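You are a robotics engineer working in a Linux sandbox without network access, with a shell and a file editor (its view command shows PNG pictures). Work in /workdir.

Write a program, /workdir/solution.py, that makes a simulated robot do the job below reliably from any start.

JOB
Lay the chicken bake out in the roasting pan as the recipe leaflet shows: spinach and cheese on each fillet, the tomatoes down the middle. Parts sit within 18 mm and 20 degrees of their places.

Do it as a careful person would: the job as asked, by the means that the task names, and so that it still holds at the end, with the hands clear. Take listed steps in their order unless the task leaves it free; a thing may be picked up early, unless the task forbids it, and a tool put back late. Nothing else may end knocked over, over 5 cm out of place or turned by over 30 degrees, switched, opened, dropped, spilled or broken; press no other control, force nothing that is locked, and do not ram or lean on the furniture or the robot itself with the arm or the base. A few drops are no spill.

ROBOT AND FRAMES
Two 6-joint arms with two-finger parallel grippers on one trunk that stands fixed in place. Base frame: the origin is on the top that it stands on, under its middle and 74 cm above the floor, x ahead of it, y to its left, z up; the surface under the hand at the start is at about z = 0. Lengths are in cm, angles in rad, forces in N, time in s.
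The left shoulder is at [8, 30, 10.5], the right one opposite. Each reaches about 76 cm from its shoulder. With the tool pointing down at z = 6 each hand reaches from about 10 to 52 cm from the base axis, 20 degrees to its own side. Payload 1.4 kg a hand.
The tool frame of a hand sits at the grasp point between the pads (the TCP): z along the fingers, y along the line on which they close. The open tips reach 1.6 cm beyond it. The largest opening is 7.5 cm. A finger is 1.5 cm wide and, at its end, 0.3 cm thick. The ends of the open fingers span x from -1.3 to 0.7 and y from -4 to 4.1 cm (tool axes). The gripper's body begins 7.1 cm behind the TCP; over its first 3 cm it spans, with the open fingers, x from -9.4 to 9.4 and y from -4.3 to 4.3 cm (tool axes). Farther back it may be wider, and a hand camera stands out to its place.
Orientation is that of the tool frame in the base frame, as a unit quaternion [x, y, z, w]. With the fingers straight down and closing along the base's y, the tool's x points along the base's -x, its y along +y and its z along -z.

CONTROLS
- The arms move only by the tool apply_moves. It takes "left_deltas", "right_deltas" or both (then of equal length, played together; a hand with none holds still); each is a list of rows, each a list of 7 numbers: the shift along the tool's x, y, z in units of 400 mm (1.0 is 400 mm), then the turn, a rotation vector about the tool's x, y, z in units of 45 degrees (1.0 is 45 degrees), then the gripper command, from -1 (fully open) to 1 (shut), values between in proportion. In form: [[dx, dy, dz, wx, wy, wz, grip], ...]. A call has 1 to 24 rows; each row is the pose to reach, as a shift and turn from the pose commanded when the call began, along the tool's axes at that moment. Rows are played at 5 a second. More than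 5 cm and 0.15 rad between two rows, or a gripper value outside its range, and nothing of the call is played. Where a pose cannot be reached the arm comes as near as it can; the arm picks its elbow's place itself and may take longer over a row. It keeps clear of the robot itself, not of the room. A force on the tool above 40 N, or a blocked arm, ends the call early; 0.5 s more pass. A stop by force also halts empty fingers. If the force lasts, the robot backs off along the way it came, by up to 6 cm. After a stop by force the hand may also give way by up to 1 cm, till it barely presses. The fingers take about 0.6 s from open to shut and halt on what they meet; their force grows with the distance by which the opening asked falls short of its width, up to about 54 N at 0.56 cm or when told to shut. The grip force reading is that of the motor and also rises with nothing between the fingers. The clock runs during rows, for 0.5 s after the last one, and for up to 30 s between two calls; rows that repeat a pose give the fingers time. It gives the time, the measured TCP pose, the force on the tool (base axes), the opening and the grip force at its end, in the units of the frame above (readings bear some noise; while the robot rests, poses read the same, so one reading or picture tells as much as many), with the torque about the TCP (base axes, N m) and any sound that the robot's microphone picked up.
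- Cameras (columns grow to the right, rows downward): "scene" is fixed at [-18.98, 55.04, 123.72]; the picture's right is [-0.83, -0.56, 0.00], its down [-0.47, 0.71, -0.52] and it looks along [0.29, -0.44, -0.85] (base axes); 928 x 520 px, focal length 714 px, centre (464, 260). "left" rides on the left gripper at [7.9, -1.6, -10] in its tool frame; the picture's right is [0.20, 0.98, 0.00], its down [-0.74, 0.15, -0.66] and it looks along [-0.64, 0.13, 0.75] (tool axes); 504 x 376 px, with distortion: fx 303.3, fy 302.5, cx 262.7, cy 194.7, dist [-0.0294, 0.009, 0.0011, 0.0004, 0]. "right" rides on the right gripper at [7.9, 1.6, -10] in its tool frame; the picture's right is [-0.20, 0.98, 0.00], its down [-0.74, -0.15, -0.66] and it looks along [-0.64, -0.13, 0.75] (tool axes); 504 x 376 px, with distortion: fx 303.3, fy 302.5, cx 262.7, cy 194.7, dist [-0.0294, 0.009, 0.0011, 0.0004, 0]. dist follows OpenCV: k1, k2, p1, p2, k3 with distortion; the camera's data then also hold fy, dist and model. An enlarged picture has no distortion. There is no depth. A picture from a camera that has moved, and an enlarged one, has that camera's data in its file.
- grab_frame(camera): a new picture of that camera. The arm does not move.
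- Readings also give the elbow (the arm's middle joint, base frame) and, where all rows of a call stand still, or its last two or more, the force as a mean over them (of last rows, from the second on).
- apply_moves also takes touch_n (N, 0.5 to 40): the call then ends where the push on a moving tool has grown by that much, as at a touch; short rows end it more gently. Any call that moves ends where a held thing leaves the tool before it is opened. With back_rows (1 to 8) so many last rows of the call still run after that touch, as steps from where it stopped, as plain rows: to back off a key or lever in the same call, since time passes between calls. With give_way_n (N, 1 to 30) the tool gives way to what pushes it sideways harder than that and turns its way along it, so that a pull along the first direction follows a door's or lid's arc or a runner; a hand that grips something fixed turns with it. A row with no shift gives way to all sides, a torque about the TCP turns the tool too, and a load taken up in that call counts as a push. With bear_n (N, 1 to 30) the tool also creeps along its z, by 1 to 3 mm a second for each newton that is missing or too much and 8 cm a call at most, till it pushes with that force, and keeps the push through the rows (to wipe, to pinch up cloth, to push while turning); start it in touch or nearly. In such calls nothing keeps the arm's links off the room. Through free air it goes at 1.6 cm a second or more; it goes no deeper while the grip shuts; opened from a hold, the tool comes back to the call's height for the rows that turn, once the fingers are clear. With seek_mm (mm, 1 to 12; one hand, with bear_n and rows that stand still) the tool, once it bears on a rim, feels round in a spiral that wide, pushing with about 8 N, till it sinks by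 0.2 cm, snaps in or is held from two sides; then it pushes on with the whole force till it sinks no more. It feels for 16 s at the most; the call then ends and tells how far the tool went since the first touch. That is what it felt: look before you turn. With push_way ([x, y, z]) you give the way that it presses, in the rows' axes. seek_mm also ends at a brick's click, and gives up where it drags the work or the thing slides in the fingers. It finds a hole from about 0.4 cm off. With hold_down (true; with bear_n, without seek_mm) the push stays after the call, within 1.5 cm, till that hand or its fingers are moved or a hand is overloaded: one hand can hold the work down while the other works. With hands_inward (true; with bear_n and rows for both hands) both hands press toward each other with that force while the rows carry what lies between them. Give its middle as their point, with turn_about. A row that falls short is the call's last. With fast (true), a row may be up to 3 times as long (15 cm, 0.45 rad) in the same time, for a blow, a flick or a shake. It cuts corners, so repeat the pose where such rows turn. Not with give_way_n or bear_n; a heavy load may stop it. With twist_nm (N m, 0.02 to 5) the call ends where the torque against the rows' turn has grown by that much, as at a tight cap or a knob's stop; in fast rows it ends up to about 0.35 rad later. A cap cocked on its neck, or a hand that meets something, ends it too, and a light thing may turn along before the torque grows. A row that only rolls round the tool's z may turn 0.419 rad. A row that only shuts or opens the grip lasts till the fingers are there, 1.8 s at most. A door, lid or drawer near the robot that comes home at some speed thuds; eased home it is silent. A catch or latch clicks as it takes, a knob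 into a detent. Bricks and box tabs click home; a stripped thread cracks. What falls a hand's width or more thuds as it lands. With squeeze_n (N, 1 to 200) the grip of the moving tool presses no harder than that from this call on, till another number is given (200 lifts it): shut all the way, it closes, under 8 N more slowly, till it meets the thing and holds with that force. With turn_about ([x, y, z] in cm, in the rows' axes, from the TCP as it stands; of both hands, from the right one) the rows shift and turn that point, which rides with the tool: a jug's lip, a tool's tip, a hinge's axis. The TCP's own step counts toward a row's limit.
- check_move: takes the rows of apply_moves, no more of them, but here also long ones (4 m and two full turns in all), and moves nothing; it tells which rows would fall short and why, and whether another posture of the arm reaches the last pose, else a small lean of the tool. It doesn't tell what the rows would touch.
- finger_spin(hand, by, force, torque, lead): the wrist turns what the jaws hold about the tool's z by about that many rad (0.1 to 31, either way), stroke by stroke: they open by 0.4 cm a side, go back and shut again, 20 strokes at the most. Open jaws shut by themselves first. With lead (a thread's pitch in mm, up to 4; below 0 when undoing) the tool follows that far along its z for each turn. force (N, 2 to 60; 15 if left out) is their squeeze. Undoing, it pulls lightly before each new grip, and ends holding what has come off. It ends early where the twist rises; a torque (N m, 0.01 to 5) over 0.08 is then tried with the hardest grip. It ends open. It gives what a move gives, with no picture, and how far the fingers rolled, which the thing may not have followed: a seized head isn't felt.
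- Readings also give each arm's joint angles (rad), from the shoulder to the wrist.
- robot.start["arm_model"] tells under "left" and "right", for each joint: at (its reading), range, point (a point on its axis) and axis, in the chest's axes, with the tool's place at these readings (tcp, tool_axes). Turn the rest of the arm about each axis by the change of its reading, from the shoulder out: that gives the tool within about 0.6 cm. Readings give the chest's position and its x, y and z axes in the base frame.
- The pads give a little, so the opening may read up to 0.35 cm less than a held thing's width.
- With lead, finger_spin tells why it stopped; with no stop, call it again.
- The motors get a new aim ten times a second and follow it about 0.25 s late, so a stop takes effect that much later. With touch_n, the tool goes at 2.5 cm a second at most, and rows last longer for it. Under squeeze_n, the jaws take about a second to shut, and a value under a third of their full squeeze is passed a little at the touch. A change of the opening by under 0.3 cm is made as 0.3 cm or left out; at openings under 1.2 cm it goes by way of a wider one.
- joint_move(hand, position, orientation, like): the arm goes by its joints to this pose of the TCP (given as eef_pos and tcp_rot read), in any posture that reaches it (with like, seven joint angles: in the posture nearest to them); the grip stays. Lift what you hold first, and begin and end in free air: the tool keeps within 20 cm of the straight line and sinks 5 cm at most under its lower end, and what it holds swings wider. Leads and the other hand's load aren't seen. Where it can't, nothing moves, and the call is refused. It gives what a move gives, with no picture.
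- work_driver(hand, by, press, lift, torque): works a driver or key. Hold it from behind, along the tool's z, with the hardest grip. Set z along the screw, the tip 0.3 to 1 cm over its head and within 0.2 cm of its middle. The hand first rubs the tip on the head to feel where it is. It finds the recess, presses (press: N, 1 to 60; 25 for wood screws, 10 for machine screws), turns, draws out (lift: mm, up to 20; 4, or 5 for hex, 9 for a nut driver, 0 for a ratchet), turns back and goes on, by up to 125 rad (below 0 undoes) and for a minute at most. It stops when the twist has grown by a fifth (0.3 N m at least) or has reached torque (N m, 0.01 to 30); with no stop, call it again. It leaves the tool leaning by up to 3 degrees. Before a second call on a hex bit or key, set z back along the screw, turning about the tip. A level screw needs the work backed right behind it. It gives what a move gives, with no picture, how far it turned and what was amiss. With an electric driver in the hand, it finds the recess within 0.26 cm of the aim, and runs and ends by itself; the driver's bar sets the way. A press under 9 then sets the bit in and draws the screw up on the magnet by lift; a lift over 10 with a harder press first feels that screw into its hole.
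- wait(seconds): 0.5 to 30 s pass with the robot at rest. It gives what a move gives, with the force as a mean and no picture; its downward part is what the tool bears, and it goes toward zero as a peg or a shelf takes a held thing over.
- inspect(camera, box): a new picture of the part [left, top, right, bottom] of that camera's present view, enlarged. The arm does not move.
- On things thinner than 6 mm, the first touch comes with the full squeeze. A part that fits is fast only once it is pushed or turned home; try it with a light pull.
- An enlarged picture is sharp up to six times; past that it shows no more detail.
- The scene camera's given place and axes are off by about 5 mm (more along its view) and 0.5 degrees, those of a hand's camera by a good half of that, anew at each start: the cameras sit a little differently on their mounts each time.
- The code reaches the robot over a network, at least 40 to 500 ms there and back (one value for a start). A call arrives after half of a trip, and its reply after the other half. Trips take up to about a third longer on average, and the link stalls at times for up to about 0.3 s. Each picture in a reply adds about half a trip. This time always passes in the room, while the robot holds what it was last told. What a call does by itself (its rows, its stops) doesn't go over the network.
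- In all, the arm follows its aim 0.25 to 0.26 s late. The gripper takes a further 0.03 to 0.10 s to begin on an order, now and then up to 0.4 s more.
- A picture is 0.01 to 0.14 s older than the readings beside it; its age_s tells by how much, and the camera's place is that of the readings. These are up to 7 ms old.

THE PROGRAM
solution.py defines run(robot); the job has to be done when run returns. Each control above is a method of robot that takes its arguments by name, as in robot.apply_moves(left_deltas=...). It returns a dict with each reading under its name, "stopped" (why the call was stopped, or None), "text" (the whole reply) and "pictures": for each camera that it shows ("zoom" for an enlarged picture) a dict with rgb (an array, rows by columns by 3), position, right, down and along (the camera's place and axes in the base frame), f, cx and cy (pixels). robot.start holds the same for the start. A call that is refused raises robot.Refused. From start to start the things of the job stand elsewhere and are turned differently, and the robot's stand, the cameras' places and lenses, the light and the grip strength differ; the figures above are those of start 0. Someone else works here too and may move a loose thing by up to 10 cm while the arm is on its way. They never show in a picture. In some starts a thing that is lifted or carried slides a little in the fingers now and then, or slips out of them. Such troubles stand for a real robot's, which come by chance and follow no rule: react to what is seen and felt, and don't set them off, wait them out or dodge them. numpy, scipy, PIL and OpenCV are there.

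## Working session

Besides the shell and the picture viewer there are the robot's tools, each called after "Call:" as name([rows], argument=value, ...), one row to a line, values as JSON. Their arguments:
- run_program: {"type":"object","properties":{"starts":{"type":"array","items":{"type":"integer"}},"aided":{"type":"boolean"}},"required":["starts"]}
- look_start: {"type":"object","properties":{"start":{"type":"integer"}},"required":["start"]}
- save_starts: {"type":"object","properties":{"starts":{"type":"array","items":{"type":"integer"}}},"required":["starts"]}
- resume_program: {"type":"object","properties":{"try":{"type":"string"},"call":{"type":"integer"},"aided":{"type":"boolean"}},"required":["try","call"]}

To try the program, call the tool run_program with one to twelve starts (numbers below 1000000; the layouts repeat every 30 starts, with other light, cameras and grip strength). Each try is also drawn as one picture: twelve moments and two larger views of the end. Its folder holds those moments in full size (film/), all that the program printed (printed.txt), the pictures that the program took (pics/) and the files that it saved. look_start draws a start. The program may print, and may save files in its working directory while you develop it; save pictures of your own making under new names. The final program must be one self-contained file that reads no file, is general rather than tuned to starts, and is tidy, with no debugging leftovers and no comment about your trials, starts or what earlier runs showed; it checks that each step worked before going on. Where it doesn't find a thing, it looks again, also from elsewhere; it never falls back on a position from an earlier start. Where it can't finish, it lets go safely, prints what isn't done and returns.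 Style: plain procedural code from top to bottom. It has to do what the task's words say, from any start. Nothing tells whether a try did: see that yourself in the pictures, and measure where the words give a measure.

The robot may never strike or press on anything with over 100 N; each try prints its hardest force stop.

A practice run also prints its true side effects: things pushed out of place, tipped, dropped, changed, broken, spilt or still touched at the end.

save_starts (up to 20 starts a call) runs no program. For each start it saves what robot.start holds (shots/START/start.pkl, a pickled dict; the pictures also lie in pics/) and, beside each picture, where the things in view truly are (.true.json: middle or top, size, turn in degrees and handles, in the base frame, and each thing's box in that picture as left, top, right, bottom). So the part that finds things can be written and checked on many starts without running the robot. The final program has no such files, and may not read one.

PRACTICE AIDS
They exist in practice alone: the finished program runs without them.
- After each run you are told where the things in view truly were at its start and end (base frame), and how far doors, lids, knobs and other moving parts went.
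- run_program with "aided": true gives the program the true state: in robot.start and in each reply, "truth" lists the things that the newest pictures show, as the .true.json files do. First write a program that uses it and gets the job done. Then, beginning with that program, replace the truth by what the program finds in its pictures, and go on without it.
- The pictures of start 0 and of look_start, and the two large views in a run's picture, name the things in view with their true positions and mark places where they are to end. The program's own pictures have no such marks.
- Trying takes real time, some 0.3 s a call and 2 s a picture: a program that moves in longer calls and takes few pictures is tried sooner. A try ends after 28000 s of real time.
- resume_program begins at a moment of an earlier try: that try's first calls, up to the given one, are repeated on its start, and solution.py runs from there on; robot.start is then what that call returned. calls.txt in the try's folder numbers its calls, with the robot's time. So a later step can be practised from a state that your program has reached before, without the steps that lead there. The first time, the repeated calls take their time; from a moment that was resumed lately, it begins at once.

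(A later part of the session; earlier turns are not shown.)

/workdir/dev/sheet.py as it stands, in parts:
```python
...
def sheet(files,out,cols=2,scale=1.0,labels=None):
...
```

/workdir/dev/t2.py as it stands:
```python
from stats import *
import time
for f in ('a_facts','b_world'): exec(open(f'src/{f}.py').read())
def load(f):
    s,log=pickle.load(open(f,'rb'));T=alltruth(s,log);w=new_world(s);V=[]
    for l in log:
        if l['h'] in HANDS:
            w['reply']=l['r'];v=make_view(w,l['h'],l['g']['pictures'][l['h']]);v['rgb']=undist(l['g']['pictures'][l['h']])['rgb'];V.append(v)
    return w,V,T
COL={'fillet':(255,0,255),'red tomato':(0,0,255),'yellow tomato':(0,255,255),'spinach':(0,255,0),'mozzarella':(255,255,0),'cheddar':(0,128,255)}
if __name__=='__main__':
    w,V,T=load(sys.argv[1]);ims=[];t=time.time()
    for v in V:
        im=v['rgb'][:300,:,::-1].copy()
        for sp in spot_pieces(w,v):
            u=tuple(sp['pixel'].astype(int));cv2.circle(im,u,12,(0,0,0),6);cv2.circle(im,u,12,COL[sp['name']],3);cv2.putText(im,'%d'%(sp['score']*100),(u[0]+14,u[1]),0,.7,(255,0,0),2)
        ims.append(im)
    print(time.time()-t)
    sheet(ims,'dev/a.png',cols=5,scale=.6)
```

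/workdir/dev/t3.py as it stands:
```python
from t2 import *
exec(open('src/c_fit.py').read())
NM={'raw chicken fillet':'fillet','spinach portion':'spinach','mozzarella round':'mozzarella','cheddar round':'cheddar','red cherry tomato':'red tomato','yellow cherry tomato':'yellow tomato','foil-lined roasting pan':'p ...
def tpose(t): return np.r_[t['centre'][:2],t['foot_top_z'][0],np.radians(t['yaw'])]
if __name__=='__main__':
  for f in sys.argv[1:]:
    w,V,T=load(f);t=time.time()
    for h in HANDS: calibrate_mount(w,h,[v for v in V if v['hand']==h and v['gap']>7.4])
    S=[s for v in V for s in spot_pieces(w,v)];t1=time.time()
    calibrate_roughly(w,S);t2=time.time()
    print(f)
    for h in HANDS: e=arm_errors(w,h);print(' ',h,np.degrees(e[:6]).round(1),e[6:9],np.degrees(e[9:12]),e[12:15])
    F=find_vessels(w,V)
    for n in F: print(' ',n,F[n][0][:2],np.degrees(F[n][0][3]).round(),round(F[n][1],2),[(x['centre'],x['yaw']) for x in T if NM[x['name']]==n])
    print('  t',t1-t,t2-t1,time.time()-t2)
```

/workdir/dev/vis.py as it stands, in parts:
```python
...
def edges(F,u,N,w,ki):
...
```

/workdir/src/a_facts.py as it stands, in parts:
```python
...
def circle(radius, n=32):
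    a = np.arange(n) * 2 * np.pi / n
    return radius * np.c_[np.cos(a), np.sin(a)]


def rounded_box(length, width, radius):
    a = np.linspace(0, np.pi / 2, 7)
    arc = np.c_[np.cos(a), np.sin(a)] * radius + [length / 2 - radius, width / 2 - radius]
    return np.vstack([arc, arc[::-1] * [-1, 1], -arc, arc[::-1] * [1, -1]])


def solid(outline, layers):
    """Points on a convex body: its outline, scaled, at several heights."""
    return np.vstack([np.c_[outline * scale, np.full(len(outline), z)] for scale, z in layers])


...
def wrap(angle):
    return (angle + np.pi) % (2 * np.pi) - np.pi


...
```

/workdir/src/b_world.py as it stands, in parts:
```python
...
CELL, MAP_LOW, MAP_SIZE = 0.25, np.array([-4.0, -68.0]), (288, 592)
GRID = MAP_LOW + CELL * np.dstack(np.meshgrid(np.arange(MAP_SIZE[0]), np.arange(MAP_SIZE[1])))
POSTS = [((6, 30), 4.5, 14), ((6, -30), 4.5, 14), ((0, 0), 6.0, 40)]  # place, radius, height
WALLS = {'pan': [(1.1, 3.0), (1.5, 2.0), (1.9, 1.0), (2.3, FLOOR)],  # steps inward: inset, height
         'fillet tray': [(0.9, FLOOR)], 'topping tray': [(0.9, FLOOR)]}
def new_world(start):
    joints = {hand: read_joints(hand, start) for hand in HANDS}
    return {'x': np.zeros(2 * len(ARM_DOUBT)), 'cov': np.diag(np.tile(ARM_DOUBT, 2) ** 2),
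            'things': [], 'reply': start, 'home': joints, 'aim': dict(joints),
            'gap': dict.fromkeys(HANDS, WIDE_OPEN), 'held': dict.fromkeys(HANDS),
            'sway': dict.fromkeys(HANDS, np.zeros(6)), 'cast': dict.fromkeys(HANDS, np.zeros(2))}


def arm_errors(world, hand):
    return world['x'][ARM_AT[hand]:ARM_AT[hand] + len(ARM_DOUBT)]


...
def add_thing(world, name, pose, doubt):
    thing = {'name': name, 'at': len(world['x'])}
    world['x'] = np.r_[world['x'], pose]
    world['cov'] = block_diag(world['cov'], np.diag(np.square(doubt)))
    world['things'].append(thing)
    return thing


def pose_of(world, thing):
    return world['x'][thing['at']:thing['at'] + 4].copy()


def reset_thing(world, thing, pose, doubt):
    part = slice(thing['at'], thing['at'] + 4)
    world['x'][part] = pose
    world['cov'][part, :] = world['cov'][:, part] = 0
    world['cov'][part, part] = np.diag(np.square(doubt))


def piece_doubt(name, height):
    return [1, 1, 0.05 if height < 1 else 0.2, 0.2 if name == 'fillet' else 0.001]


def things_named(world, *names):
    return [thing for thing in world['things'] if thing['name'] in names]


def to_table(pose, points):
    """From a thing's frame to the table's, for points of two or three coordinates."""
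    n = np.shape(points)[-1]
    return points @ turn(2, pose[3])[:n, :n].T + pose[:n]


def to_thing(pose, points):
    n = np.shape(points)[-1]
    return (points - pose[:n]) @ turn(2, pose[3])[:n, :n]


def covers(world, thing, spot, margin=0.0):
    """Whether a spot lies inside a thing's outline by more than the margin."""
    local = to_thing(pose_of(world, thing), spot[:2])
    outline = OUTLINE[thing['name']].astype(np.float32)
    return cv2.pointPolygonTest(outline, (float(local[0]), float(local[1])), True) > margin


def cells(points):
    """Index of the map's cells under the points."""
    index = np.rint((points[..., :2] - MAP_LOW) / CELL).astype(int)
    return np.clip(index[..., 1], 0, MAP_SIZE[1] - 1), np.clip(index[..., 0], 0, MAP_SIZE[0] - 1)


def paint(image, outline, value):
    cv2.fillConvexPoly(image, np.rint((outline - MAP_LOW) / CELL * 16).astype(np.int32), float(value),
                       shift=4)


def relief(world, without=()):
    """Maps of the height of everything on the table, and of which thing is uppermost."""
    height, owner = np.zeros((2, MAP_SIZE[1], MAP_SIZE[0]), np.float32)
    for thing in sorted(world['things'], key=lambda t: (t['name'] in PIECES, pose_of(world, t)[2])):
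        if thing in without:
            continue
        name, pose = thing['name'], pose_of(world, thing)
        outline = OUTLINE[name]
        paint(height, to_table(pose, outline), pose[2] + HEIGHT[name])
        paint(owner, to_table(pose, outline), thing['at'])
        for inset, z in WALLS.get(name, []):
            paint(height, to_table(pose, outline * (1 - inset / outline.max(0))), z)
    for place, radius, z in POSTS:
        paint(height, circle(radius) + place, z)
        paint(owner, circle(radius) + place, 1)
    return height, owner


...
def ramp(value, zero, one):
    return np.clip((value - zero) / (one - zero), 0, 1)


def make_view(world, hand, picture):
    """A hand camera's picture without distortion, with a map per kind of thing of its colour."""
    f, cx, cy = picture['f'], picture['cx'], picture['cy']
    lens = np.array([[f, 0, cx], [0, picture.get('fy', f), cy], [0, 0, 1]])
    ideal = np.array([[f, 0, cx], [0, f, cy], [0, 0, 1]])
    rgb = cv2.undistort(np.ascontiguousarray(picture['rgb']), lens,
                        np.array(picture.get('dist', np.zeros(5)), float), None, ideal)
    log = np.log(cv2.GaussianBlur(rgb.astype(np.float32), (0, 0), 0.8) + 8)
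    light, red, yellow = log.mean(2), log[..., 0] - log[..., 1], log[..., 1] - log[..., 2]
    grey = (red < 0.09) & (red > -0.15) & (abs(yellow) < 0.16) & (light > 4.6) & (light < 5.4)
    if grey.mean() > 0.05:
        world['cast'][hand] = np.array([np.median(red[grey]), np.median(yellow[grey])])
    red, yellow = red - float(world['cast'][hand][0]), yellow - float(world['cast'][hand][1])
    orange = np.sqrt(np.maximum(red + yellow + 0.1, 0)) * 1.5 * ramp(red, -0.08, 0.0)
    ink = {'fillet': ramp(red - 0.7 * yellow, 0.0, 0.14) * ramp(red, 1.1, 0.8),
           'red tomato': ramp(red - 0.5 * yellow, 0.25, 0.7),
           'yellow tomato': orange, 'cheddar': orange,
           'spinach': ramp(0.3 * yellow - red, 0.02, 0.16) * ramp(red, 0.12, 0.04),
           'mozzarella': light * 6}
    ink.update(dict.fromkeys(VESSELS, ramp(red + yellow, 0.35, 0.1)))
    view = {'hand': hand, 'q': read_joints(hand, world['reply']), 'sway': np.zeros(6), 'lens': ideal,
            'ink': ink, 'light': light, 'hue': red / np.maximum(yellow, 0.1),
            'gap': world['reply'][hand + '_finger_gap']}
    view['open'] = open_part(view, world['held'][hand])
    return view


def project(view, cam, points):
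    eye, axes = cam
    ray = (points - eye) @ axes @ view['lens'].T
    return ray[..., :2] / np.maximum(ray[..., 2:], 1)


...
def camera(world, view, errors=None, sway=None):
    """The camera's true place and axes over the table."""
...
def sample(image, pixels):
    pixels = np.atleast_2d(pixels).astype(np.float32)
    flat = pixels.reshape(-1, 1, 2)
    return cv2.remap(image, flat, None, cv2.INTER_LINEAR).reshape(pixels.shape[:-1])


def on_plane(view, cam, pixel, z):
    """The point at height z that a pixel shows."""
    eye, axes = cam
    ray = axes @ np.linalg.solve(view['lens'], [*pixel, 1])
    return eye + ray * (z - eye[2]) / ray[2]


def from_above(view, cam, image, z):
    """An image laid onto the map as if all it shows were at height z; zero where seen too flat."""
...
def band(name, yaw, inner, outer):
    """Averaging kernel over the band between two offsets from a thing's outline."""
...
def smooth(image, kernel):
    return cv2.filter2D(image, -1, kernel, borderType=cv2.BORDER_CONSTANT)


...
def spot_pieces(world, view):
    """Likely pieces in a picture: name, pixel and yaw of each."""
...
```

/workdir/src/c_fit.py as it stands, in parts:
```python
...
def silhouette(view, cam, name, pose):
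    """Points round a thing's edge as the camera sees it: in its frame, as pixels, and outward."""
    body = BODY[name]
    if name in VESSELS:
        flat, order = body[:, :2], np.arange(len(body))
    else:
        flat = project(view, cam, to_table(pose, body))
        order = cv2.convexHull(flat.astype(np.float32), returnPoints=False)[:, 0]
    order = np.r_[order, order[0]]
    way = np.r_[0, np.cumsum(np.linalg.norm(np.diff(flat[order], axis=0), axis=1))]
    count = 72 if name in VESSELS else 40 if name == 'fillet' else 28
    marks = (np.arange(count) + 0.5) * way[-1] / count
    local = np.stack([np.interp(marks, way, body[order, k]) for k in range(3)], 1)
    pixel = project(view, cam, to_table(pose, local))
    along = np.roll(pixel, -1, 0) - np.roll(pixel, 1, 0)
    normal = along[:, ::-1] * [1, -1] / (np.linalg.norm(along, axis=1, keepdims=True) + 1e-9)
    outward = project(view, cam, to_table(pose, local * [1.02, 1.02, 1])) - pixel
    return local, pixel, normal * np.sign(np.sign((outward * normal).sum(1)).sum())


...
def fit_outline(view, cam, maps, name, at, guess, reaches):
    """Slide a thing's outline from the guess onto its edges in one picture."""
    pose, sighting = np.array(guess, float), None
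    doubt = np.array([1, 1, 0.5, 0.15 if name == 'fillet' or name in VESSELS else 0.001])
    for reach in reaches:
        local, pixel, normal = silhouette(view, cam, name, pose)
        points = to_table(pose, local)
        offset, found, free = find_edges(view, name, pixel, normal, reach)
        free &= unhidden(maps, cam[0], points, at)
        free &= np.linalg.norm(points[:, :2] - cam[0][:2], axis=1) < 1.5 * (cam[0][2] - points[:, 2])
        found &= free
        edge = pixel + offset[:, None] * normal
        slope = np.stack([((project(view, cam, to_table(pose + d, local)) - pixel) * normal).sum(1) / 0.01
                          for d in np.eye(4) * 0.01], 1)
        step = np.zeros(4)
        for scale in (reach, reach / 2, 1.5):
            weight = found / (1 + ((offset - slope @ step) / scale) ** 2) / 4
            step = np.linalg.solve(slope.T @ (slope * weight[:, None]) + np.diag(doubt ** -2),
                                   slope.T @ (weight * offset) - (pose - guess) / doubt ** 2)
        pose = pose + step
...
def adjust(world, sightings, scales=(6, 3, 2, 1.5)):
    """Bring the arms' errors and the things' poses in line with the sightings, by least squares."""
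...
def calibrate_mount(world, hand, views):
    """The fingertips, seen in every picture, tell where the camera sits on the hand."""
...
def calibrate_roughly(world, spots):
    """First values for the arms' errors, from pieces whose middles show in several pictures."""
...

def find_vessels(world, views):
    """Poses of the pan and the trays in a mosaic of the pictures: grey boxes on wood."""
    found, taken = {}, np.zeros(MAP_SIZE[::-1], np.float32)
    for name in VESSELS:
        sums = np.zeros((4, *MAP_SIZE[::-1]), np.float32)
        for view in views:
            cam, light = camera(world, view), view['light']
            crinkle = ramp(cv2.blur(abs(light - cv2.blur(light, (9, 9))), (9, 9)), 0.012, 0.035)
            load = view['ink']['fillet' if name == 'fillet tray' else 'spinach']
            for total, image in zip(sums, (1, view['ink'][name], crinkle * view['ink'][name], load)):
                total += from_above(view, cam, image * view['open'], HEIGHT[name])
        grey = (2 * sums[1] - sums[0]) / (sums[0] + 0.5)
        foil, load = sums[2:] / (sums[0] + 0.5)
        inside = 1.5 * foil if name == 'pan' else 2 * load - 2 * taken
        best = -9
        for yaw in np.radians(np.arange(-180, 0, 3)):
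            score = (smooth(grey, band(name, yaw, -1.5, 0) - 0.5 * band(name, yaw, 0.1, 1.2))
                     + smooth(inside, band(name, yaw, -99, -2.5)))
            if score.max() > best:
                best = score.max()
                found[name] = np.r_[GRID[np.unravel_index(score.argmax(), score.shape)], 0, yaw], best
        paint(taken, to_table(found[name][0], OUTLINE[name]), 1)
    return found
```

View /workdir/dev/a.png

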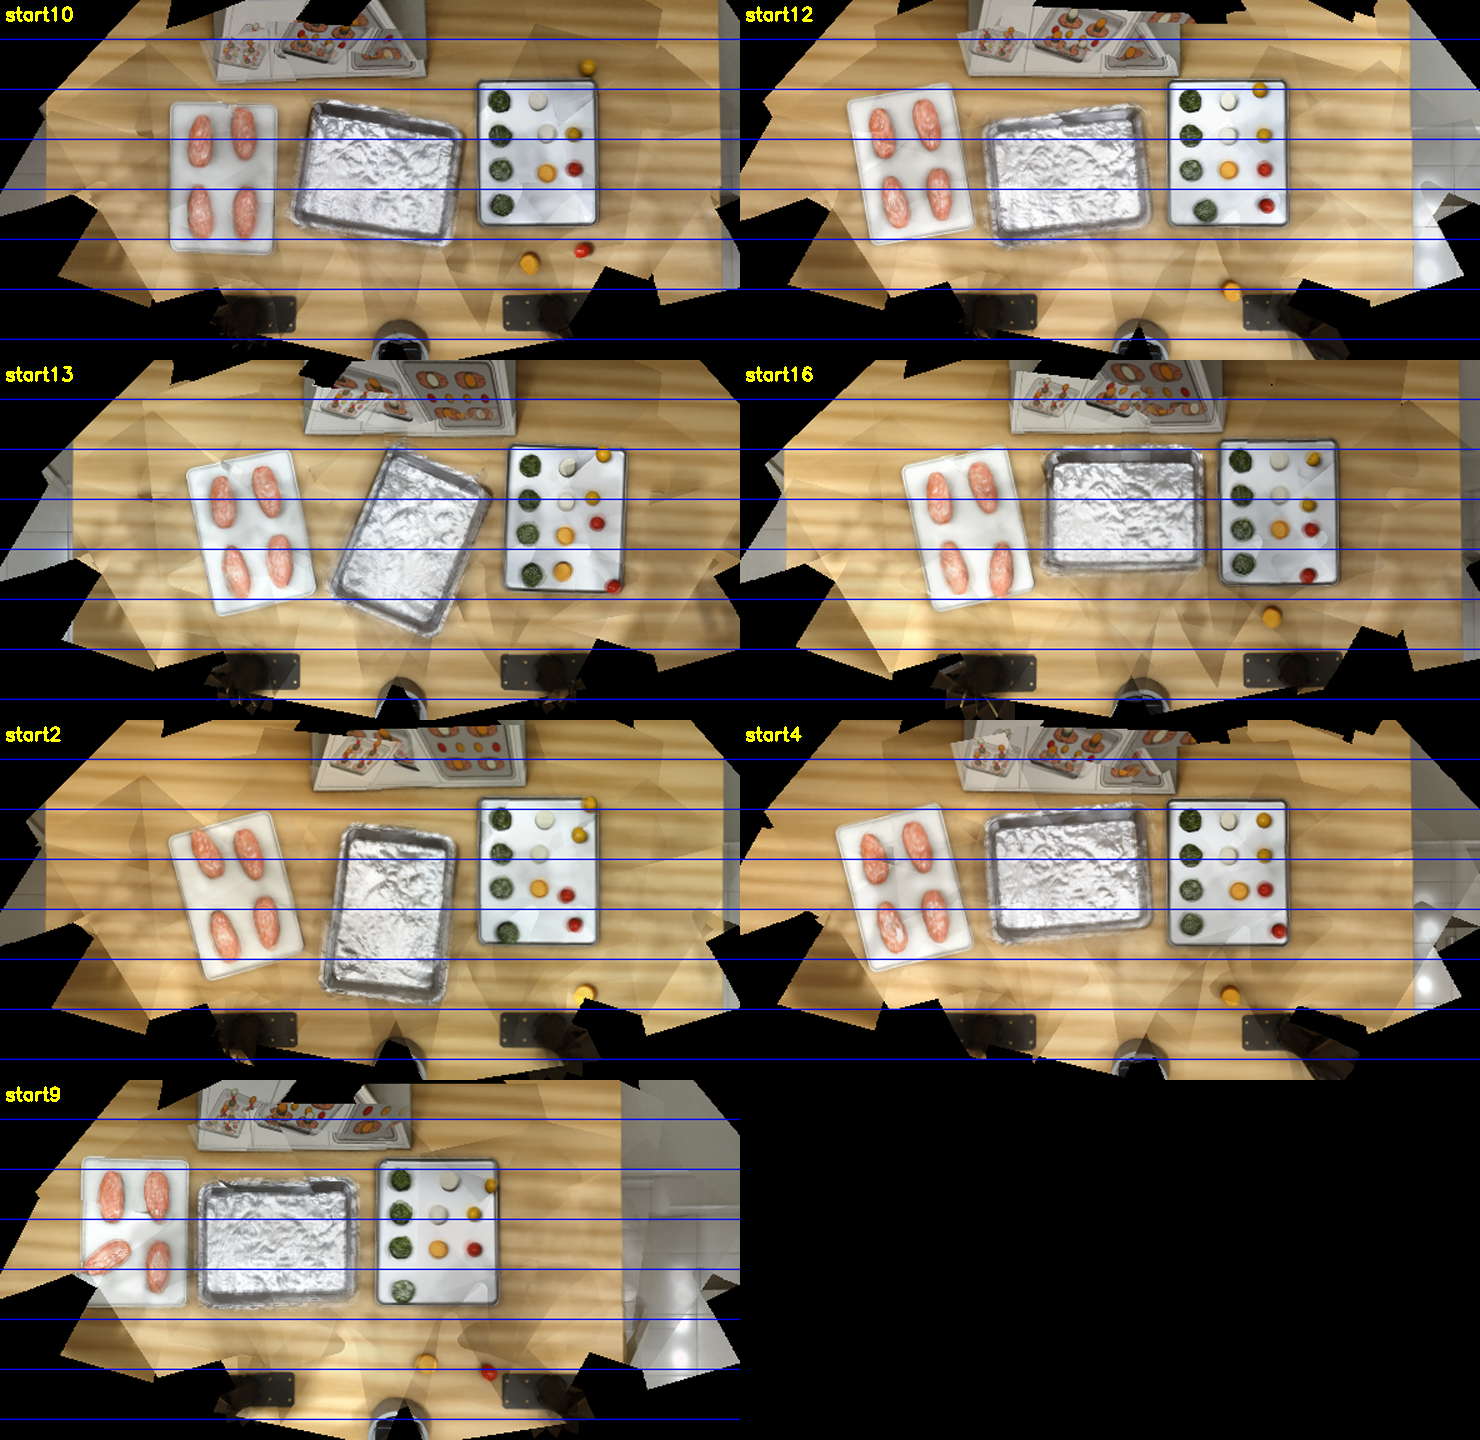

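```bash
cd /workdir; python - <<'E'
s=open('src/b_world.py').read()
s=s.replace("""            'things': [], 'reply'""","""            'things': [], 'leaflet': None, 'reply'""")
s=s.replace("""    for place, radius, z in POSTS:
""","""    if world['leaflet'] is not None:
        for back in np.arange(0, 5, 0.5):
            outline = to_table(world['leaflet'], rounded_box(15, LEAFLET_WIDTH + 2, 0.1) + [7.5 + back, 0])
            paint(height, outline, (back + 0.5) / np.tan(LEAFLET_LEAN))
            paint(owner, outline, 1)
    for place, radius, z in POSTS:
""")
s=s.replace("""WALLS = {""","""LEAFLET_WIDTH, LEAFLET_LEAN = 42, np.radians(15)
WALLS = {""")
open('src/b_world.py','w').write(s)
s=open('src/c_fit.py').read()
i=s.index('def find_vessels')
s=s[:i]+'''def mosaic(world, views, z, images):
    """Mean over the views, on the map, of the images that a function gives for each view."""
    total = 0
    for view in views:
        cam = camera(world, view)
        total = total + np.array([from_above(view, cam, image * view['open'], z)
                                  for image in (1, *images(view))])
    return total[1:] / (total[0] + 0.5)


def vessel_marks(view):
    light, grey = view['light'], view['ink']['pan']
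    crinkle = ramp(cv2.blur(abs(light - cv2.blur(light, (9, 9))), (9, 9)), 0.012, 0.035)
    return 2 * grey - 1, crinkle * grey, view['ink']['fillet'], view['ink']['spinach']


def best_match(score, yaws):
    """The pose on the map at which a score map, made for each yaw, is highest, and that score."""
    peaks = [(cv2.minMaxLoc(score(yaw)), yaw) for yaw in yaws]
    (_, best, _, (col, row)), yaw = max(peaks, key=lambda peak: peak[0][1])
    return np.r_[GRID[row, col], 0, yaw], best


def find_vessels(world, views):
    """Find the pan, the trays and the leaflet's foot, all grey on wood. What they hold moves along."""
    yaws, taken = np.radians(np.arange(-180, 0, 3)), np.zeros(MAP_SIZE[::-1], np.float32)
    for name in VESSELS:
        grey, foil, pink, green = mosaic(world, views, HEIGHT[name], vessel_marks)
        inside = 2 * {'pan': foil, 'fillet tray': pink, 'topping tray': green}[name] - 3 * taken
        old = things_named(world, name)
        if old and name != 'pan':
            inside = inside + 0.5 * (np.linalg.norm(GRID - pose_of(world, old[0])[:2], axis=2) < 15)
        pose, score = best_match(lambda yaw: smooth(grey, band(name, yaw, -1.5, 0) - 0.5 * band(name, yaw, 0.1, 1.2))
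                                 + smooth(inside.astype(np.float32), band(name, yaw, -99, -2.5)), yaws)
        if score < 0.7:
            world['things'] = [t for t in world['things'] if t not in old]
            continue
        paint(taken, to_table(pose, OUTLINE[name]), 1)
        if not old:
            add_thing(world, name, pose, VESSEL_DOUBT)
            continue
        before = pose_of(world, old[0])
        pose[3] = before[3] + wrap(2 * (pose[3] - before[3])) / 2
        if np.linalg.norm(pose[:2] - before[:2]) + 15 * abs(pose[3] - before[3]) > 1.3:
            for piece in [p for p in things_named(world, *PIECES) if covers(world, old[0], pose_of(world, p))]:
                was = pose_of(world, piece)
                now = np.r_[to_table(pose, to_thing(before, was[:3])), was[3] + pose[3] - before[3]]
                reset_thing(world, piece, now, piece_doubt(piece['name'], now[2]))
            reset_thing(world, old[0], pose, VESSEL_DOUBT)
    grey = mosaic(world, views, 0, vessel_marks)[0] * (1 - taken) * (GRID[..., 0] > 42).astype(np.float32)
    steps = np.dstack(np.meshgrid(*[np.arange(-90, 91) * CELL] * 2))

    def foot(yaw):
        back, along = np.moveaxis(to_thing([0, 0, 0, yaw], steps), 2, 0)
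        kernel = np.sign(back) * (abs(back) < 2) * (abs(along) < LEAFLET_WIDTH / 2)
        return smooth(grey, kernel / abs(kernel).sum())

    pose, score = best_match(foot, np.radians(np.arange(-14, 15, 2)))
    if score > 0.4:
        world['leaflet'] = pose


VESSEL_DOUBT = [1, 1, 0.05, 0.1]


def fits_of(world, views, maps, name, at, pose, reaches):
    """A thing's outline fitted in every view that shows some of it."""
    fits = []
    for view in views:
        cam = camera(world, view)
        if sample(view['open'], project(view, cam, to_table(pose, BODY[name]))).mean() > 0.12:
            fits.append(fit_outline(view, cam, maps, name, at, pose, reaches))
    return fits


def is_seen(fit):
    if fit['name'] in VESSELS:
        return fit['shown'] > 0.1 and fit['share'] > 0.55
    return fit['shown'] > 0.45 and fit['share'] > (0.7 if fit['name'] == 'mozzarella' else 0.55)


def is_missed(fit):
    return fit['shown'] > (0.2 if fit['name'] in VESSELS else 0.6) and fit['share'] < 0.4


def narrow_end_vote(world, fits, maps):
    """Above zero where a fillet's outline fits better as it is than turned end for end."""
    vote = 0
    for fit in fits:
        if is_seen(fit) and fit['shown'] > 0.7:
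            other = fit_outline(fit['view'], camera(world, fit['view']), maps, 'fillet', fit['at'],
                                fit['pose'] + [0, 0, 0, np.pi], (5, 4))
            vote += other['cost'] - fit['cost']
    return vote


def resting_pose(world, maps, spot):
    """Where on its line of sight a spotted piece would rest on what is known to be there."""
    view, name = spot['view'], spot['name']
    cam = camera(world, view)
    middle = LAYERS[name][0][1] if name == 'mozzarella' else HEIGHT[name] / 2
    for z in np.arange(5, -0.1, -0.1):
        place = on_plane(view, cam, spot['pixel'], z + middle)
        ground = maps[0][cells(place)]
        if z - 0.1 < ground < z + 0.3:
            yield np.r_[place[:2], ground, spot['yaw']]


def add_new_pieces(world, views, spots):
    """Take into the world each spotted piece that it lacks and that the pictures bear out."""
    sightings, maps, tried = [], relief(world), []
    for spot in sorted(spots, key=lambda s: (PIECES.index(s['name']), -s['score'])):
        view, name = spot['view'], spot['name']
        cam = camera(world, view)
        hulls = [cv2.convexHull(project(view, cam, to_table(pose_of(world, t), BODY[t['name']])).astype(np.float32))
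                 for t in things_named(world, *LOOKALIKES.get(name, [name]))]
        if any(cv2.pointPolygonTest(hull, tuple(spot['pixel']), False) > 0 for hull in hulls):
            continue
        fits = [(fit_outline(view, cam, maps, name, -1, pose, (10, 6, 4)), pose[2])
                for pose in resting_pose(world, maps, spot)]
        fits = [(fit, z) for fit, z in fits if is_seen(fit) and abs(fit['pose'][2] - z) < 1]
        if not fits:
            continue
        fit, z = min(fits, key=lambda f: f[0]['cost'] + 0.3 * abs(f[0]['pose'][2] - f[1]))
        ray = fit['pose'][:3] - cam[0]
        pose = np.r_[fit['pose'][:3] + ray * (z - fit['pose'][2]) / ray[2], fit['pose'][3]]
        fits = fits_of(world, views, maps, name, -1, pose, (8, 5, 4))
        if sum(map(is_seen, fits)) < max(min(len(views), 2), 2 * sum(map(is_missed, fits))):
            continue
        piece = add_thing(world, name, pose, piece_doubt(name, z))
        piece['vote'] = 0
        maps = relief(world)
    return sightings


LOOKALIKES = dict.fromkeys(['cheddar', 'yellow tomato'], ['cheddar', 'yellow tomato'])


def track(world, views):
    """Fit the known things to the pictures, and forget those that are plainly no longer there."""
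    maps, sightings = relief(world), []
    for thing in list(world['things']):
        name, pose = thing['name'], pose_of(world, thing)
        reaches = (14, 8, 5) if name in VESSELS else (12, 6, 4)
        fits = fits_of(world, views, maps, name, thing['at'], pose, reaches)
        if name == 'fillet':
            thing['vote'] += narrow_end_vote(world, fits, maps)
            if thing['vote'] < 0:
                thing['vote'] *= -1
                world['x'][thing['at'] + 3] += np.pi
                fits = fits_of(world, views, maps, name, thing['at'], pose_of(world, thing), reaches)
        thing['seen'], thing['missed'] = sum(map(is_seen, fits)), sum(map(is_missed, fits))
        thing['fits'] = fits
        sightings += filter(is_seen, fits)
    if sightings:
        adjust(world, sightings)


'''
s=s.replace("""        found &= free
""","""        if name in VESSELS:
            beyond = points + 0.8 * (points - pose[:3]) / np.linalg.norm(local, axis=1, keepdims=True)
            table = cells(cam[0] + (beyond - cam[0]) * cam[0][2] / (cam[0][2] - beyond[:, 2:]))
            free &= (maps[1][table] == 0) | ((maps[1][table] == at) & (maps[0][table] > 3.5))
        found &= free
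""")
open('src/c_fit.py','w').write(s)
E
cat > dev/t5.py <<'E'
from t3 import *
def first(w,V):
    for h in HANDS: calibrate_mount(w,h,[v for v in V if v['hand']==h and v['gap']>7.4])
    S=[s for v in V for s in spot_pieces(w,v)]
    calibrate_roughly(w,S);find_vessels(w,V);add_new_pieces(w,V,S);track(w,V)
def report(w,T,verbose=True):
    used=set();P=[]
    for t in w['things']:
        p=pose_of(w,t);c=[(np.linalg.norm(tpose(x)[:2]-p[:2]),k) for k,x in enumerate(T) if NM[x['name']]==t['name']]
        if c and min(c)[0]<2: used.add(min(c)[1]);P.append((t,p,tpose(T[min(c)[1]])))
        else: print('   extra',t['name'],p,t['seen'],t['missed'])
    for k,x in enumerate(T):
        if k not in used: print('   MISSING',x['name'],x['centre'])
    A=np.array([[1,0,-q[1]] for t,p,q in P]+[[0,1,q[0]] for t,p,q in P]);b=np.r_[[p[0]-q[0] for t,p,q in P],[p[1]-q[1] for t,p,q in P]]
    g=np.linalg.lstsq(A,b,rcond=None)[0];r=(b-A@g).reshape(2,-1).T
    print('   gauge',g[:2],np.degrees(g[2]).round(2),'leaflet',w['leaflet'])
    print('   '+' '.join('%s %.1f/%d/%d%s'%(t['name'][:3],10*np.linalg.norm(e),t['seen'],t['missed'],' y%.0f v%.1f'%(np.degrees(wrap(p[3]-q[3]-g[2])),t['vote']) if t['name']=='fillet' else '')+';' for (t,p,q),e in zip(P,r)))
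    for h in HANDS: e=arm_errors(w,h);print('  ',h,np.degrees(e[:6]).round(1),e[6:9],np.degrees(e[9:12]),e[12:15],e[15:].round(1))
if __name__=='__main__':
  for f in sys.argv[1:]:
    w,V,T=load(f);t=time.time();first(w,V);print(f,round(time.time()-t));report(w,T)
E
python dev/t5.py runs/007_*/log.pkl
```

```text
runs/007_start10/log.pkl 18
   extra fillet tray [32.41 34.92 -0.05 -1.59] 10 0
   extra topping tray [ 37.19 -27.61  -0.02  -1.57] 10 0
   extra red tomato [ 18.04 -36.94   0.    -0.  ] 2 0
   MISSING raw chicken fillet [25.7, 30.5, 1.5]
   gauge [-0.11 -0.12] 0.06 leaflet [52.25 15.75  0.    0.03]
   pan 1.8/13/0; fil 1.0/7/0 y0 v4.5; fil 1.1/8/0 y0 v1.5; fil 1.3/4/0 y1 v0.9; red 0.8/7/0; yel 1.1/7/0; yel 1.4/2/0; spi 1.1/6/1; spi 0.4/5/0; spi 0.5/7/0; spi 1.9/3/0; moz 0.5/7/0; moz 0.4/6/0; che 0.3/8/0; che 1.2/2/0;
   left [ 0.4 -0.2  0.5  0.7  1.6  2.2] [-0.11 -0.01 -0.04] [-0.21 -0.35 -0.01] [ 0.27 -0.06  0.26] [ 1.1  0.   0.  -0.2  0.   0.   0.3  0.3  0.2]
   right [-0.5  0.1 -0.6 -3.7 -1.8  2. ] [-0.19  0.    0.15] [-0.24 -0.27 -0.14] [-0.22 -0.21  0.09] [ 0.  -0.6 -0.5 -0.9  0.6 -0.4  1.2  0.   0.8]
runs/007_start12/log.pkl 14
   extra fillet tray [34.86 45.32 -0.04 -1.39] 7 0
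   MISSING raw chicken fillet [42.5, 42.1, 1.5]
   MISSING raw chicken fillet [29.1, 39.7, 1.5]
   gauge [-0.11 -0.09] -0.02 leaflet [52.75 13.5   0.    0.  ]
   pan 1.5/16/0; top 0.1/15/0; fil 1.0/4/0 y-0 v0.3; fil 1.1/4/0 y0 v1.4; red 0.8/10/0; red 0.7/5/0; yel 0.8/8/0; yel 0.7/5/0; spi 0.4/10/0; spi 0.9/5/1; spi 0.5/9/1; spi 0.8/8/0; moz 0.4/7/0; moz 1.3/3/0; che 0.2/13/0; che 1.1/5/0;
   left [-0.1 -0.  -0.2 -1.2 -0.3 -0.3] [-0.08 -0.04 -0.05] [ 0.17 -0.25  0.01] [0.42 0.05 0.02] [ 1.1 -0.6 -0.4 -0.4  0.2 -0.6  0.5  0.6  0.8]
   right [-0.6 -0.   0.2  4.1 -1.9  2.1] [-0.17 -0.01  0.16] [ 0.07 -0.29 -0.1 ] [ 0.11  0.38 -0.12] [ 0.  -0.6 -0.4 -0.8  0.3 -0.4  0.5  0.   0.7]
runs/007_start13/log.pkl 15
   extra fillet tray [33.42 29.49 -0.05 -1.37] 12 0
   extra topping tray [ 35.97 -33.03  -0.04  -1.61] 9 0
   extra red tomato [ 22.92 -42.95   0.41  -0.  ] 3 0
   MISSING raw chicken fillet [27.6, 23.7, 1.5]
   gauge [-0.04  0.04] -0.24 leaflet [53. -2.  0.  0.]
   pan 0.6/13/0; fil 1.7/8/0 y1 v4.2; fil 2.1/9/0 y1 v1.6; fil 1.2/5/0 y1 v1.8; red 1.2/8/0; yel 0.5/7/0; yel 0.3/4/0; spi 0.7/5/0; spi 0.9/6/0; spi 1.2/6/1; spi 1.1/3/0; moz 1.1/8/0; moz 1.0/4/0; che 0.5/3/0; che 0.9/9/0;
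   left [-0.3 -0.2  0.3  2.1 -0.1  1.5] [0.06 0.01 0.02] [ 0.01 -0.57  0.06] [-0.07  0.07  0.14] [1.1 0.  0.  0.  0.  0.  1.2 0.7 0. ]
   right [ 0.1 -0.1 -0.1 -1.8  0.4 -1.9] [-0.18 -0.07  0.11] [-0.21 -0.26 -0.15] [ 0.61 -0.01 -0.24] [ 0.1 -0.7 -0.6 -0.8  0.3 -0.5  0.7  0.   0.1]
runs/007_start16/log.pkl 16
   extra fillet tray [34.13 33.62 -0.04 -1.36] 12 0
   gauge [-0.12 -0.14] 0.04 leaflet [53.5   4.75  0.    0.  ]
   pan 1.5/13/0; top 0.6/10/0; fil 1.6/7/0 y0 v3.8; fil 2.3/6/0 y-0 v1.6; fil 1.4/6/0 y0 v1.5; fil 2.3/8/0 y1 v0.8; red 1.2/4/0; red 1.1/7/0; yel 1.2/7/0; yel 0.9/4/0; spi 1.0/6/0; spi 1.0/7/0; spi 1.9/3/0; spi 1.3/8/0; moz 0.7/6/0; moz 1.5/4/0; che 0.7/8/0; che 1.8/2/0;
   left [-0.8 -0.6  0.6  2.1 -2.3  0.9] [-0.19  0.08  0.14] [-0.01 -0.52 -0.04] [ 0.66 -0.06 -0.32] [1.  0.  0.  0.  0.  0.  0.8 0.4 0.3]
   right [ 0.3  0.6 -0.7 -6.6 -0.1  1.7] [-0.1  -0.16  0.05] [-0.27 -0.2  -0.06] [-0.09 -0.11 -0.1 ] [ 0.4 -0.7 -0.6 -1.1  0.5 -0.4  0.7  0.5  0.6]
runs/007_start2/log.pkl 15
   extra fillet tray [32.91 32.14 -0.04 -1.31] 12 0
   extra topping tray [ 37.37 -27.65  -0.06  -1.57] 11 0
   extra red tomato [ 27.32 -34.88   0.41  -0.  ] 4 0
   MISSING spinach portion [47.3, -20.3, 1.2]
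   gauge [ 0.08 -0.04] 0.0 leaflet [54.5  -4.25  0.    0.03]
   pan 1.0/11/0; fil 1.4/7/0 y0 v3.9; fil 1.9/5/0 y0 v2.2; fil 2.2/8/0 y0 v2.0; fil 4.1/2/1 y-180 v0.0; red 1.4/9/0; yel 1.4/5/0; yel 1.4/3/0; spi 2.2/6/0; spi 1.5/10/0; spi 1.4/5/0; moz 0.6/6/0; moz 1.6/4/0; che 1.2/8/0; che 0.4/2/0;
   left [-0.6 -0.1  0.1 -0.4 -2.   0.6] [0.04 0.1  0.  ] [-0.   -0.26 -0.09] [-0.29  0.27  0.64] [ 0.9  0.   0.  -0.3  0.   0.   0.6  0.5  0.6]
   right [0.5 0.  0.1 1.4 0.5 0. ] [ 0.13 -0.07  0.18] [-0.12 -0.52 -0.23] [ 0.11 -0.07 -0.28] [ 0.3 -1.1 -0.7 -1.   0.6 -0.7  1.3  0.   0.4]
runs/007_start4/log.pkl 17
   extra fillet tray [34.18 46.27 -0.03 -1.32] 7 0
   extra topping tray [ 37.21 -17.5   -0.06  -1.58] 15 1
   extra red tomato [ 26.05 -27.17   0.39   0.  ] 6 0
   MISSING raw chicken fillet [28.5, 40.0, 1.5]
   gauge [0.01 0.2 ] -0.27 leaflet [53.5 14.5  0.   0. ]
   pan 0.9/13/0; fil 1.7/2/0 y1 v1.1; fil 2.2/6/0 y0 v0.9; fil 0.8/4/0 y0 v1.3; red 1.1/12/0; yel 1.2/5/0; yel 1.1/8/0; spi 0.6/6/0; spi 1.7/2/0; spi 0.6/10/0; spi 0.4/10/1; moz 1.6/3/0; moz 0.2/7/0; che 0.7/12/0; che 1.8/5/0;
   left [ 0.  -0.2  0.  -2.8  1.9  1.2] [0.02 0.12 0.05] [ 0.11 -0.65 -0.03] [ 0.26  0.23 -0.2 ] [ 1.  -0.6 -0.3 -0.4  0.3 -0.4  0.8  0.7  0.7]
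   right [ 0.2 -0.   0.2  6.4  0.2  1.1] [-0.25 -0.14  0.33] [-0.07 -0.43 -0.06] [ 0.56  0.04 -0.27] [ 0.  -0.6 -0.5 -0.7  0.4 -0.3  0.3  0.   0.9]
runs/007_start9/log.pkl 15
   extra fillet tray [37.35 52.28 -0.03 -1.58] 4 0
   extra topping tray [37.2  -7.41 -0.04 -1.57] 14 0
   extra red tomato [  9.82 -17.05   0.01  -0.  ] 4 0
   gauge [-0.04  0.28] -0.22 leaflet [54.  19.5  0.   0. ]
   pan 1.1/14/0; fil 1.3/2/0 y-0 v0.8; fil 1.6/4/0 y0 v0.6; fil 1.6/4/0 y-0 v0.5; fil 1.9/3/0 y0 v1.0; red 1.7/11/0; yel 1.3/7/0; yel 1.7/2/0; spi 0.8/4/1; spi 1.0/3/0; spi 0.3/7/0; spi 0.4/10/0; moz 0.5/5/0; moz 0.5/9/0; che 0.5/10/0; che 4.1/5/0;
   left [ 0.3  0.1 -0.   1.1  2.9 -1.2] [ 0.09  0.11 -0.05] [ 0.11 -0.14 -0.04] [0.28 0.16 0.09] [ 0.9 -0.5 -0.2 -0.2  0.4 -0.1  0.4 -0.1  1.3]
   right [ 0.5  0.2 -0.1  0.5  0.4  1.1] [-0.05  0.04  0.16] [-0.19 -0.23 -0.04] [-0.25 -0.31  0.35] [ 0.  -0.7 -0.4 -0.7  0.5 -0.3  0.   0.   1.3]
```

```bash
cd /workdir; cat > dev/t6.py <<'E'
from t5 import *
# calibrate with true poses -> cache of (world, views)
def truthfit(f):
    w,V,T=load(f);first(w,V)
    for x in T:
        n=NM[x['name']];p=tpose(x)
        if n in PIECES and n!='fillet': p[3]=0
        c=[t for t in things_named(w,n) if np.linalg.norm(pose_of(w,t)[:2]-p[:2])<2]
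        t=c[0] if c else add_thing(w,n,p,[1]*4)
        t['vote']=99;reset_thing(w,t,p,[.05,.05,.02,.01])
    w['cov'][:50,:]=0;w['cov'][:,:50]=0;w['cov'][:48,:48]=np.diag(np.tile(ARM_DOUBT,2)**2);w['cov'][48,48]=w['cov'][49,49]=.01
    track(w,V);track(w,V)
    return w,V,T
def crop(w,fit,R=70):
    v=fit['view'];cam=camera(w,v);c=project(v,cam,fit['pose'][:3]+[0,0,1]).astype(int)
    im=cv2.resize(v['rgb'][:,:,::-1],None,fx=2,fy=2)
    for u in silhouette(v,cam,fit['name'],fit['pose'])[1]: cv2.circle(im,tuple((u*2+.5).astype(int)),1,(255,0,0),-1)
    for u in fit['edge']: cv2.circle(im,tuple((u*2+.5).astype(int)),1,(0,255,0),-1)
    im=cv2.getRectSubPix(im,(4*R,4*R),(float(2*c[0]),float(2*c[1])));cv2.putText(im,'%.2f %.2f %.2f'%(fit['shown'],fit['share'],fit['pose'][2]),(3,20),0,.7,(0,0,255),2)
    return im
if __name__=='__main__':
    ims=[]
    for f in sys.argv[1:]:
        w,V,T=truthfit(f)
        F=[fit for t in things_named(w,'fillet') for fit in t['fits'] if fit['shown']>.6]
        ims+=[crop(w,fit) for fit in sorted(F,key=lambda f:f['share'])[:10]]
    sheet(ims,'dev/a.png',cols=5)
E
python dev/t6.py runs/007_start{12,2}/log.pkl
```

```text
(no output)
```

View /workdir/dev/a.png

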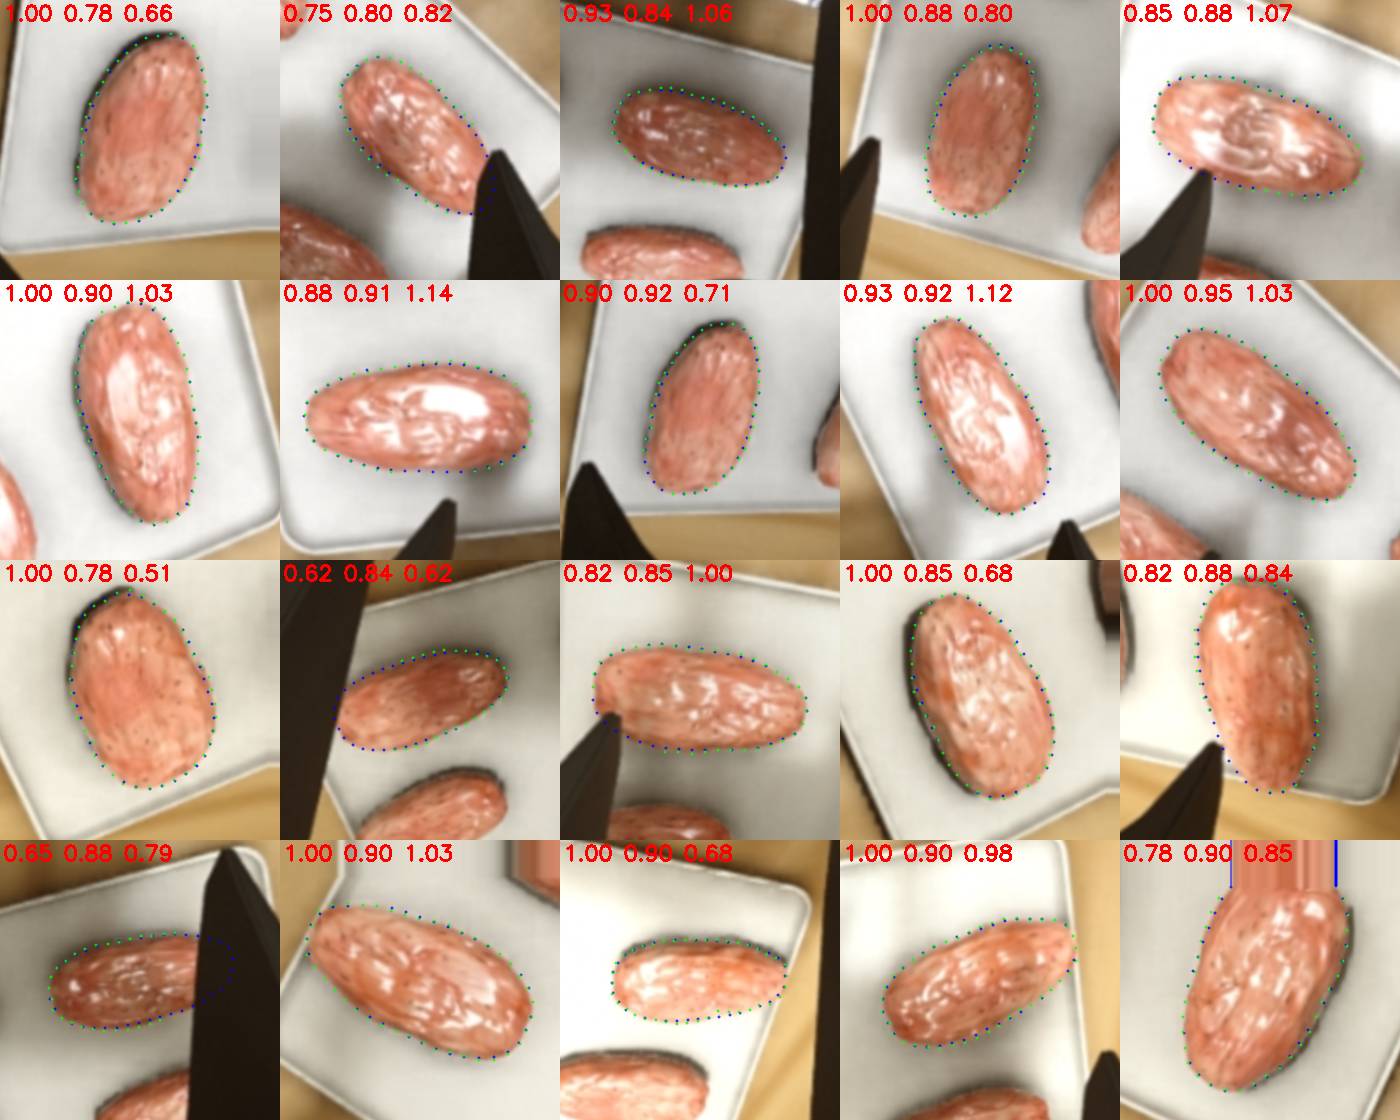

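```bash
cd /workdir; sed -i "s/ramp(red - 0.7 \* yellow, 0.0, 0.14)/ramp(red - 0.7 * yellow, 0.0, 0.2)/" src/b_world.py; cat > dev/t7.py <<'E'
from t6 import *
D={n:[] for n in BODY};ST={n:[] for n in BODY}
for f in sys.argv[1:]:
    w,V,T=truthfit(f);TP=[tpose(x) for x in T]
    for t in w['things']:
        p=pose_of(w,t)
        for fit in t['fits']:
            ST[t['name']].append((fit['shown'],fit['share'],fit['pose'][2]-p[2]))
            if is_seen(fit) and min(np.linalg.norm(q[:2]-p[:2]) for q in TP)<.5:
                v=fit['view'];D[t['name']].append(({'lens':v['lens']},camera(w,v),p,fit['edge'],fit['normal'],fit['local']))
pickle.dump((D,ST),open('dev/edges.pkl','wb'))
E
python dev/t7.py runs/007_*/log.pkl; cat > dev/t8.py <<'E'
from t3 import *
D,ST=pickle.load(open('dev/edges.pkl','rb'))
def res(n,B,bias): return np.concatenate([(project(v,c,to_table(p,B))@N.T).max(0)-(E*N).sum(1)+bias for v,c,p,E,N,L in D[n]])
for n in BODY:
    S=np.array(ST[n]);S=S[S[:,0]>(.6 if n in PIECES else .15)]
    print(n,len(S),'share pct',np.percentile(S[:,1],[0,5,15,50]),'dz',np.percentile(S[:,2],[5,50,95]))
    if not D[n]: continue
    Z=[z for s,z in LAYERS[n]]
    if n=='fillet':
        x0=np.r_[FILLET_SIDE[:,1],FILLET_SIDE[:,1],.95,.88,.94,.92,.8,.72,1,1,0]
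        mk=lambda x:solid(np.vstack([np.c_[FILLET_SIDE[:,0]*np.where(FILLET_SIDE[:,0]<0,x[36],x[37]),x[:15]],np.c_[FILLET_SIDE[:,0]*np.where(FILLET_SIDE[:,0]<0,x[36],x[37]),-x[15:30]]]),[(x[30:32],Z[0]),(1,Z[1]),(x[32:34],Z[2]),(x[34:36],Z[3])])
    elif n in VESSELS:
        x0=np.r_[2*OUTLINE[n].max(0),2.6 if n=='pan' else 1.6,Z[0],0];mk=lambda x:solid(rounded_box(*x[:3]),[(1,x[3])])
    elif 'tomato' in n:
        x0=np.r_[1.45,1.3,1.3,0];mk=lambda x:solid(circle(x[0]),[(np.cos(a),x[1]+x[2]*np.sin(a)) for a in np.linspace(-1.4,1.4,11)])
    else:
        x0=np.r_[[s for s,z in LAYERS[n]],Z,0];mk=lambda x:solid(OUTLINE[n],list(zip(x[:len(Z)],x[len(Z):-1])))
    r=least_squares(lambda x:np.r_[res(n,mk(x),x[-1]),(x-x0)*np.r_[[8]*(len(x)-1),10]],x0,loss='soft_l1')
    print('   ',np.median(abs(res(n,mk(x0),0))).round(2),np.median(abs(r.fun)).round(2),r.x)
E
python dev/t8.py
```

```text
fillet 126 share pct [0.71 0.85 0.9  0.96] dz [-0.07  0.24  0.47]
    0.55 0.35 [0.54 1.2  1.57 1.88 2.18 2.38 2.35 2.31 2.28 2.23 1.92 1.46 1.19 0.79 0.38 0.67 1.1  1.45 1.77 2.24 2.45 2.46 2.34 2.22 2.1  1.91 1.5  1.21 0.84 0.31 0.9
 0.89 0.93 0.92 0.76 0.67 1.   1.   0.31]
red tomato 82 share pct [0.67 0.78 0.89 1.  ] dz [-0.62 -0.33 -0.12]
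    0.84 0.26 [ 1.43  1.27  1.44 -0.71]
yellow tomato 72 share pct [0.79 0.88 0.95 1.  ] dz [-0.46 -0.23 -0.07]
    0.63 0.22 [ 1.42  1.29  1.37 -0.42]
spinach 182 share pct [0.33 0.39 0.52 0.71] dz [-0.61 -0.26  0.07]
    1.0 0.74 [ 0.88  0.99  0.93  0.1   0.85  1.47 -0.07]
mozzarella 91 share pct [0.43 0.55 0.64 0.9 ] dz [-0.11  0.16  0.31]
    0.66 0.45 [0.9  1.34 1.32]
cheddar 82 share pct [0.83 0.92 0.96 1.  ] dz [-0.47 -0.24  0.03]
    0.57 0.3 [ 0.91  1.01  1.    0.93  0.01  0.53  1.27  1.47 -0.25]
pan 91 share pct [0.88 0.94 1.   1.  ] dz [-0.07  0.02  0.28]
    0.7 0.72 [30.97 22.95  2.55  3.81  0.29]
fillet tray 62 share pct [0.98 1.   1.   1.  ] dz [-0.03  0.02  0.18]
topping tray 81 share pct [0.5  0.81 0.93 1.  ] dz [-0.15  0.02  0.21]
    0.35 0.4 [23.97 29.    1.71  0.93  0.25]
```

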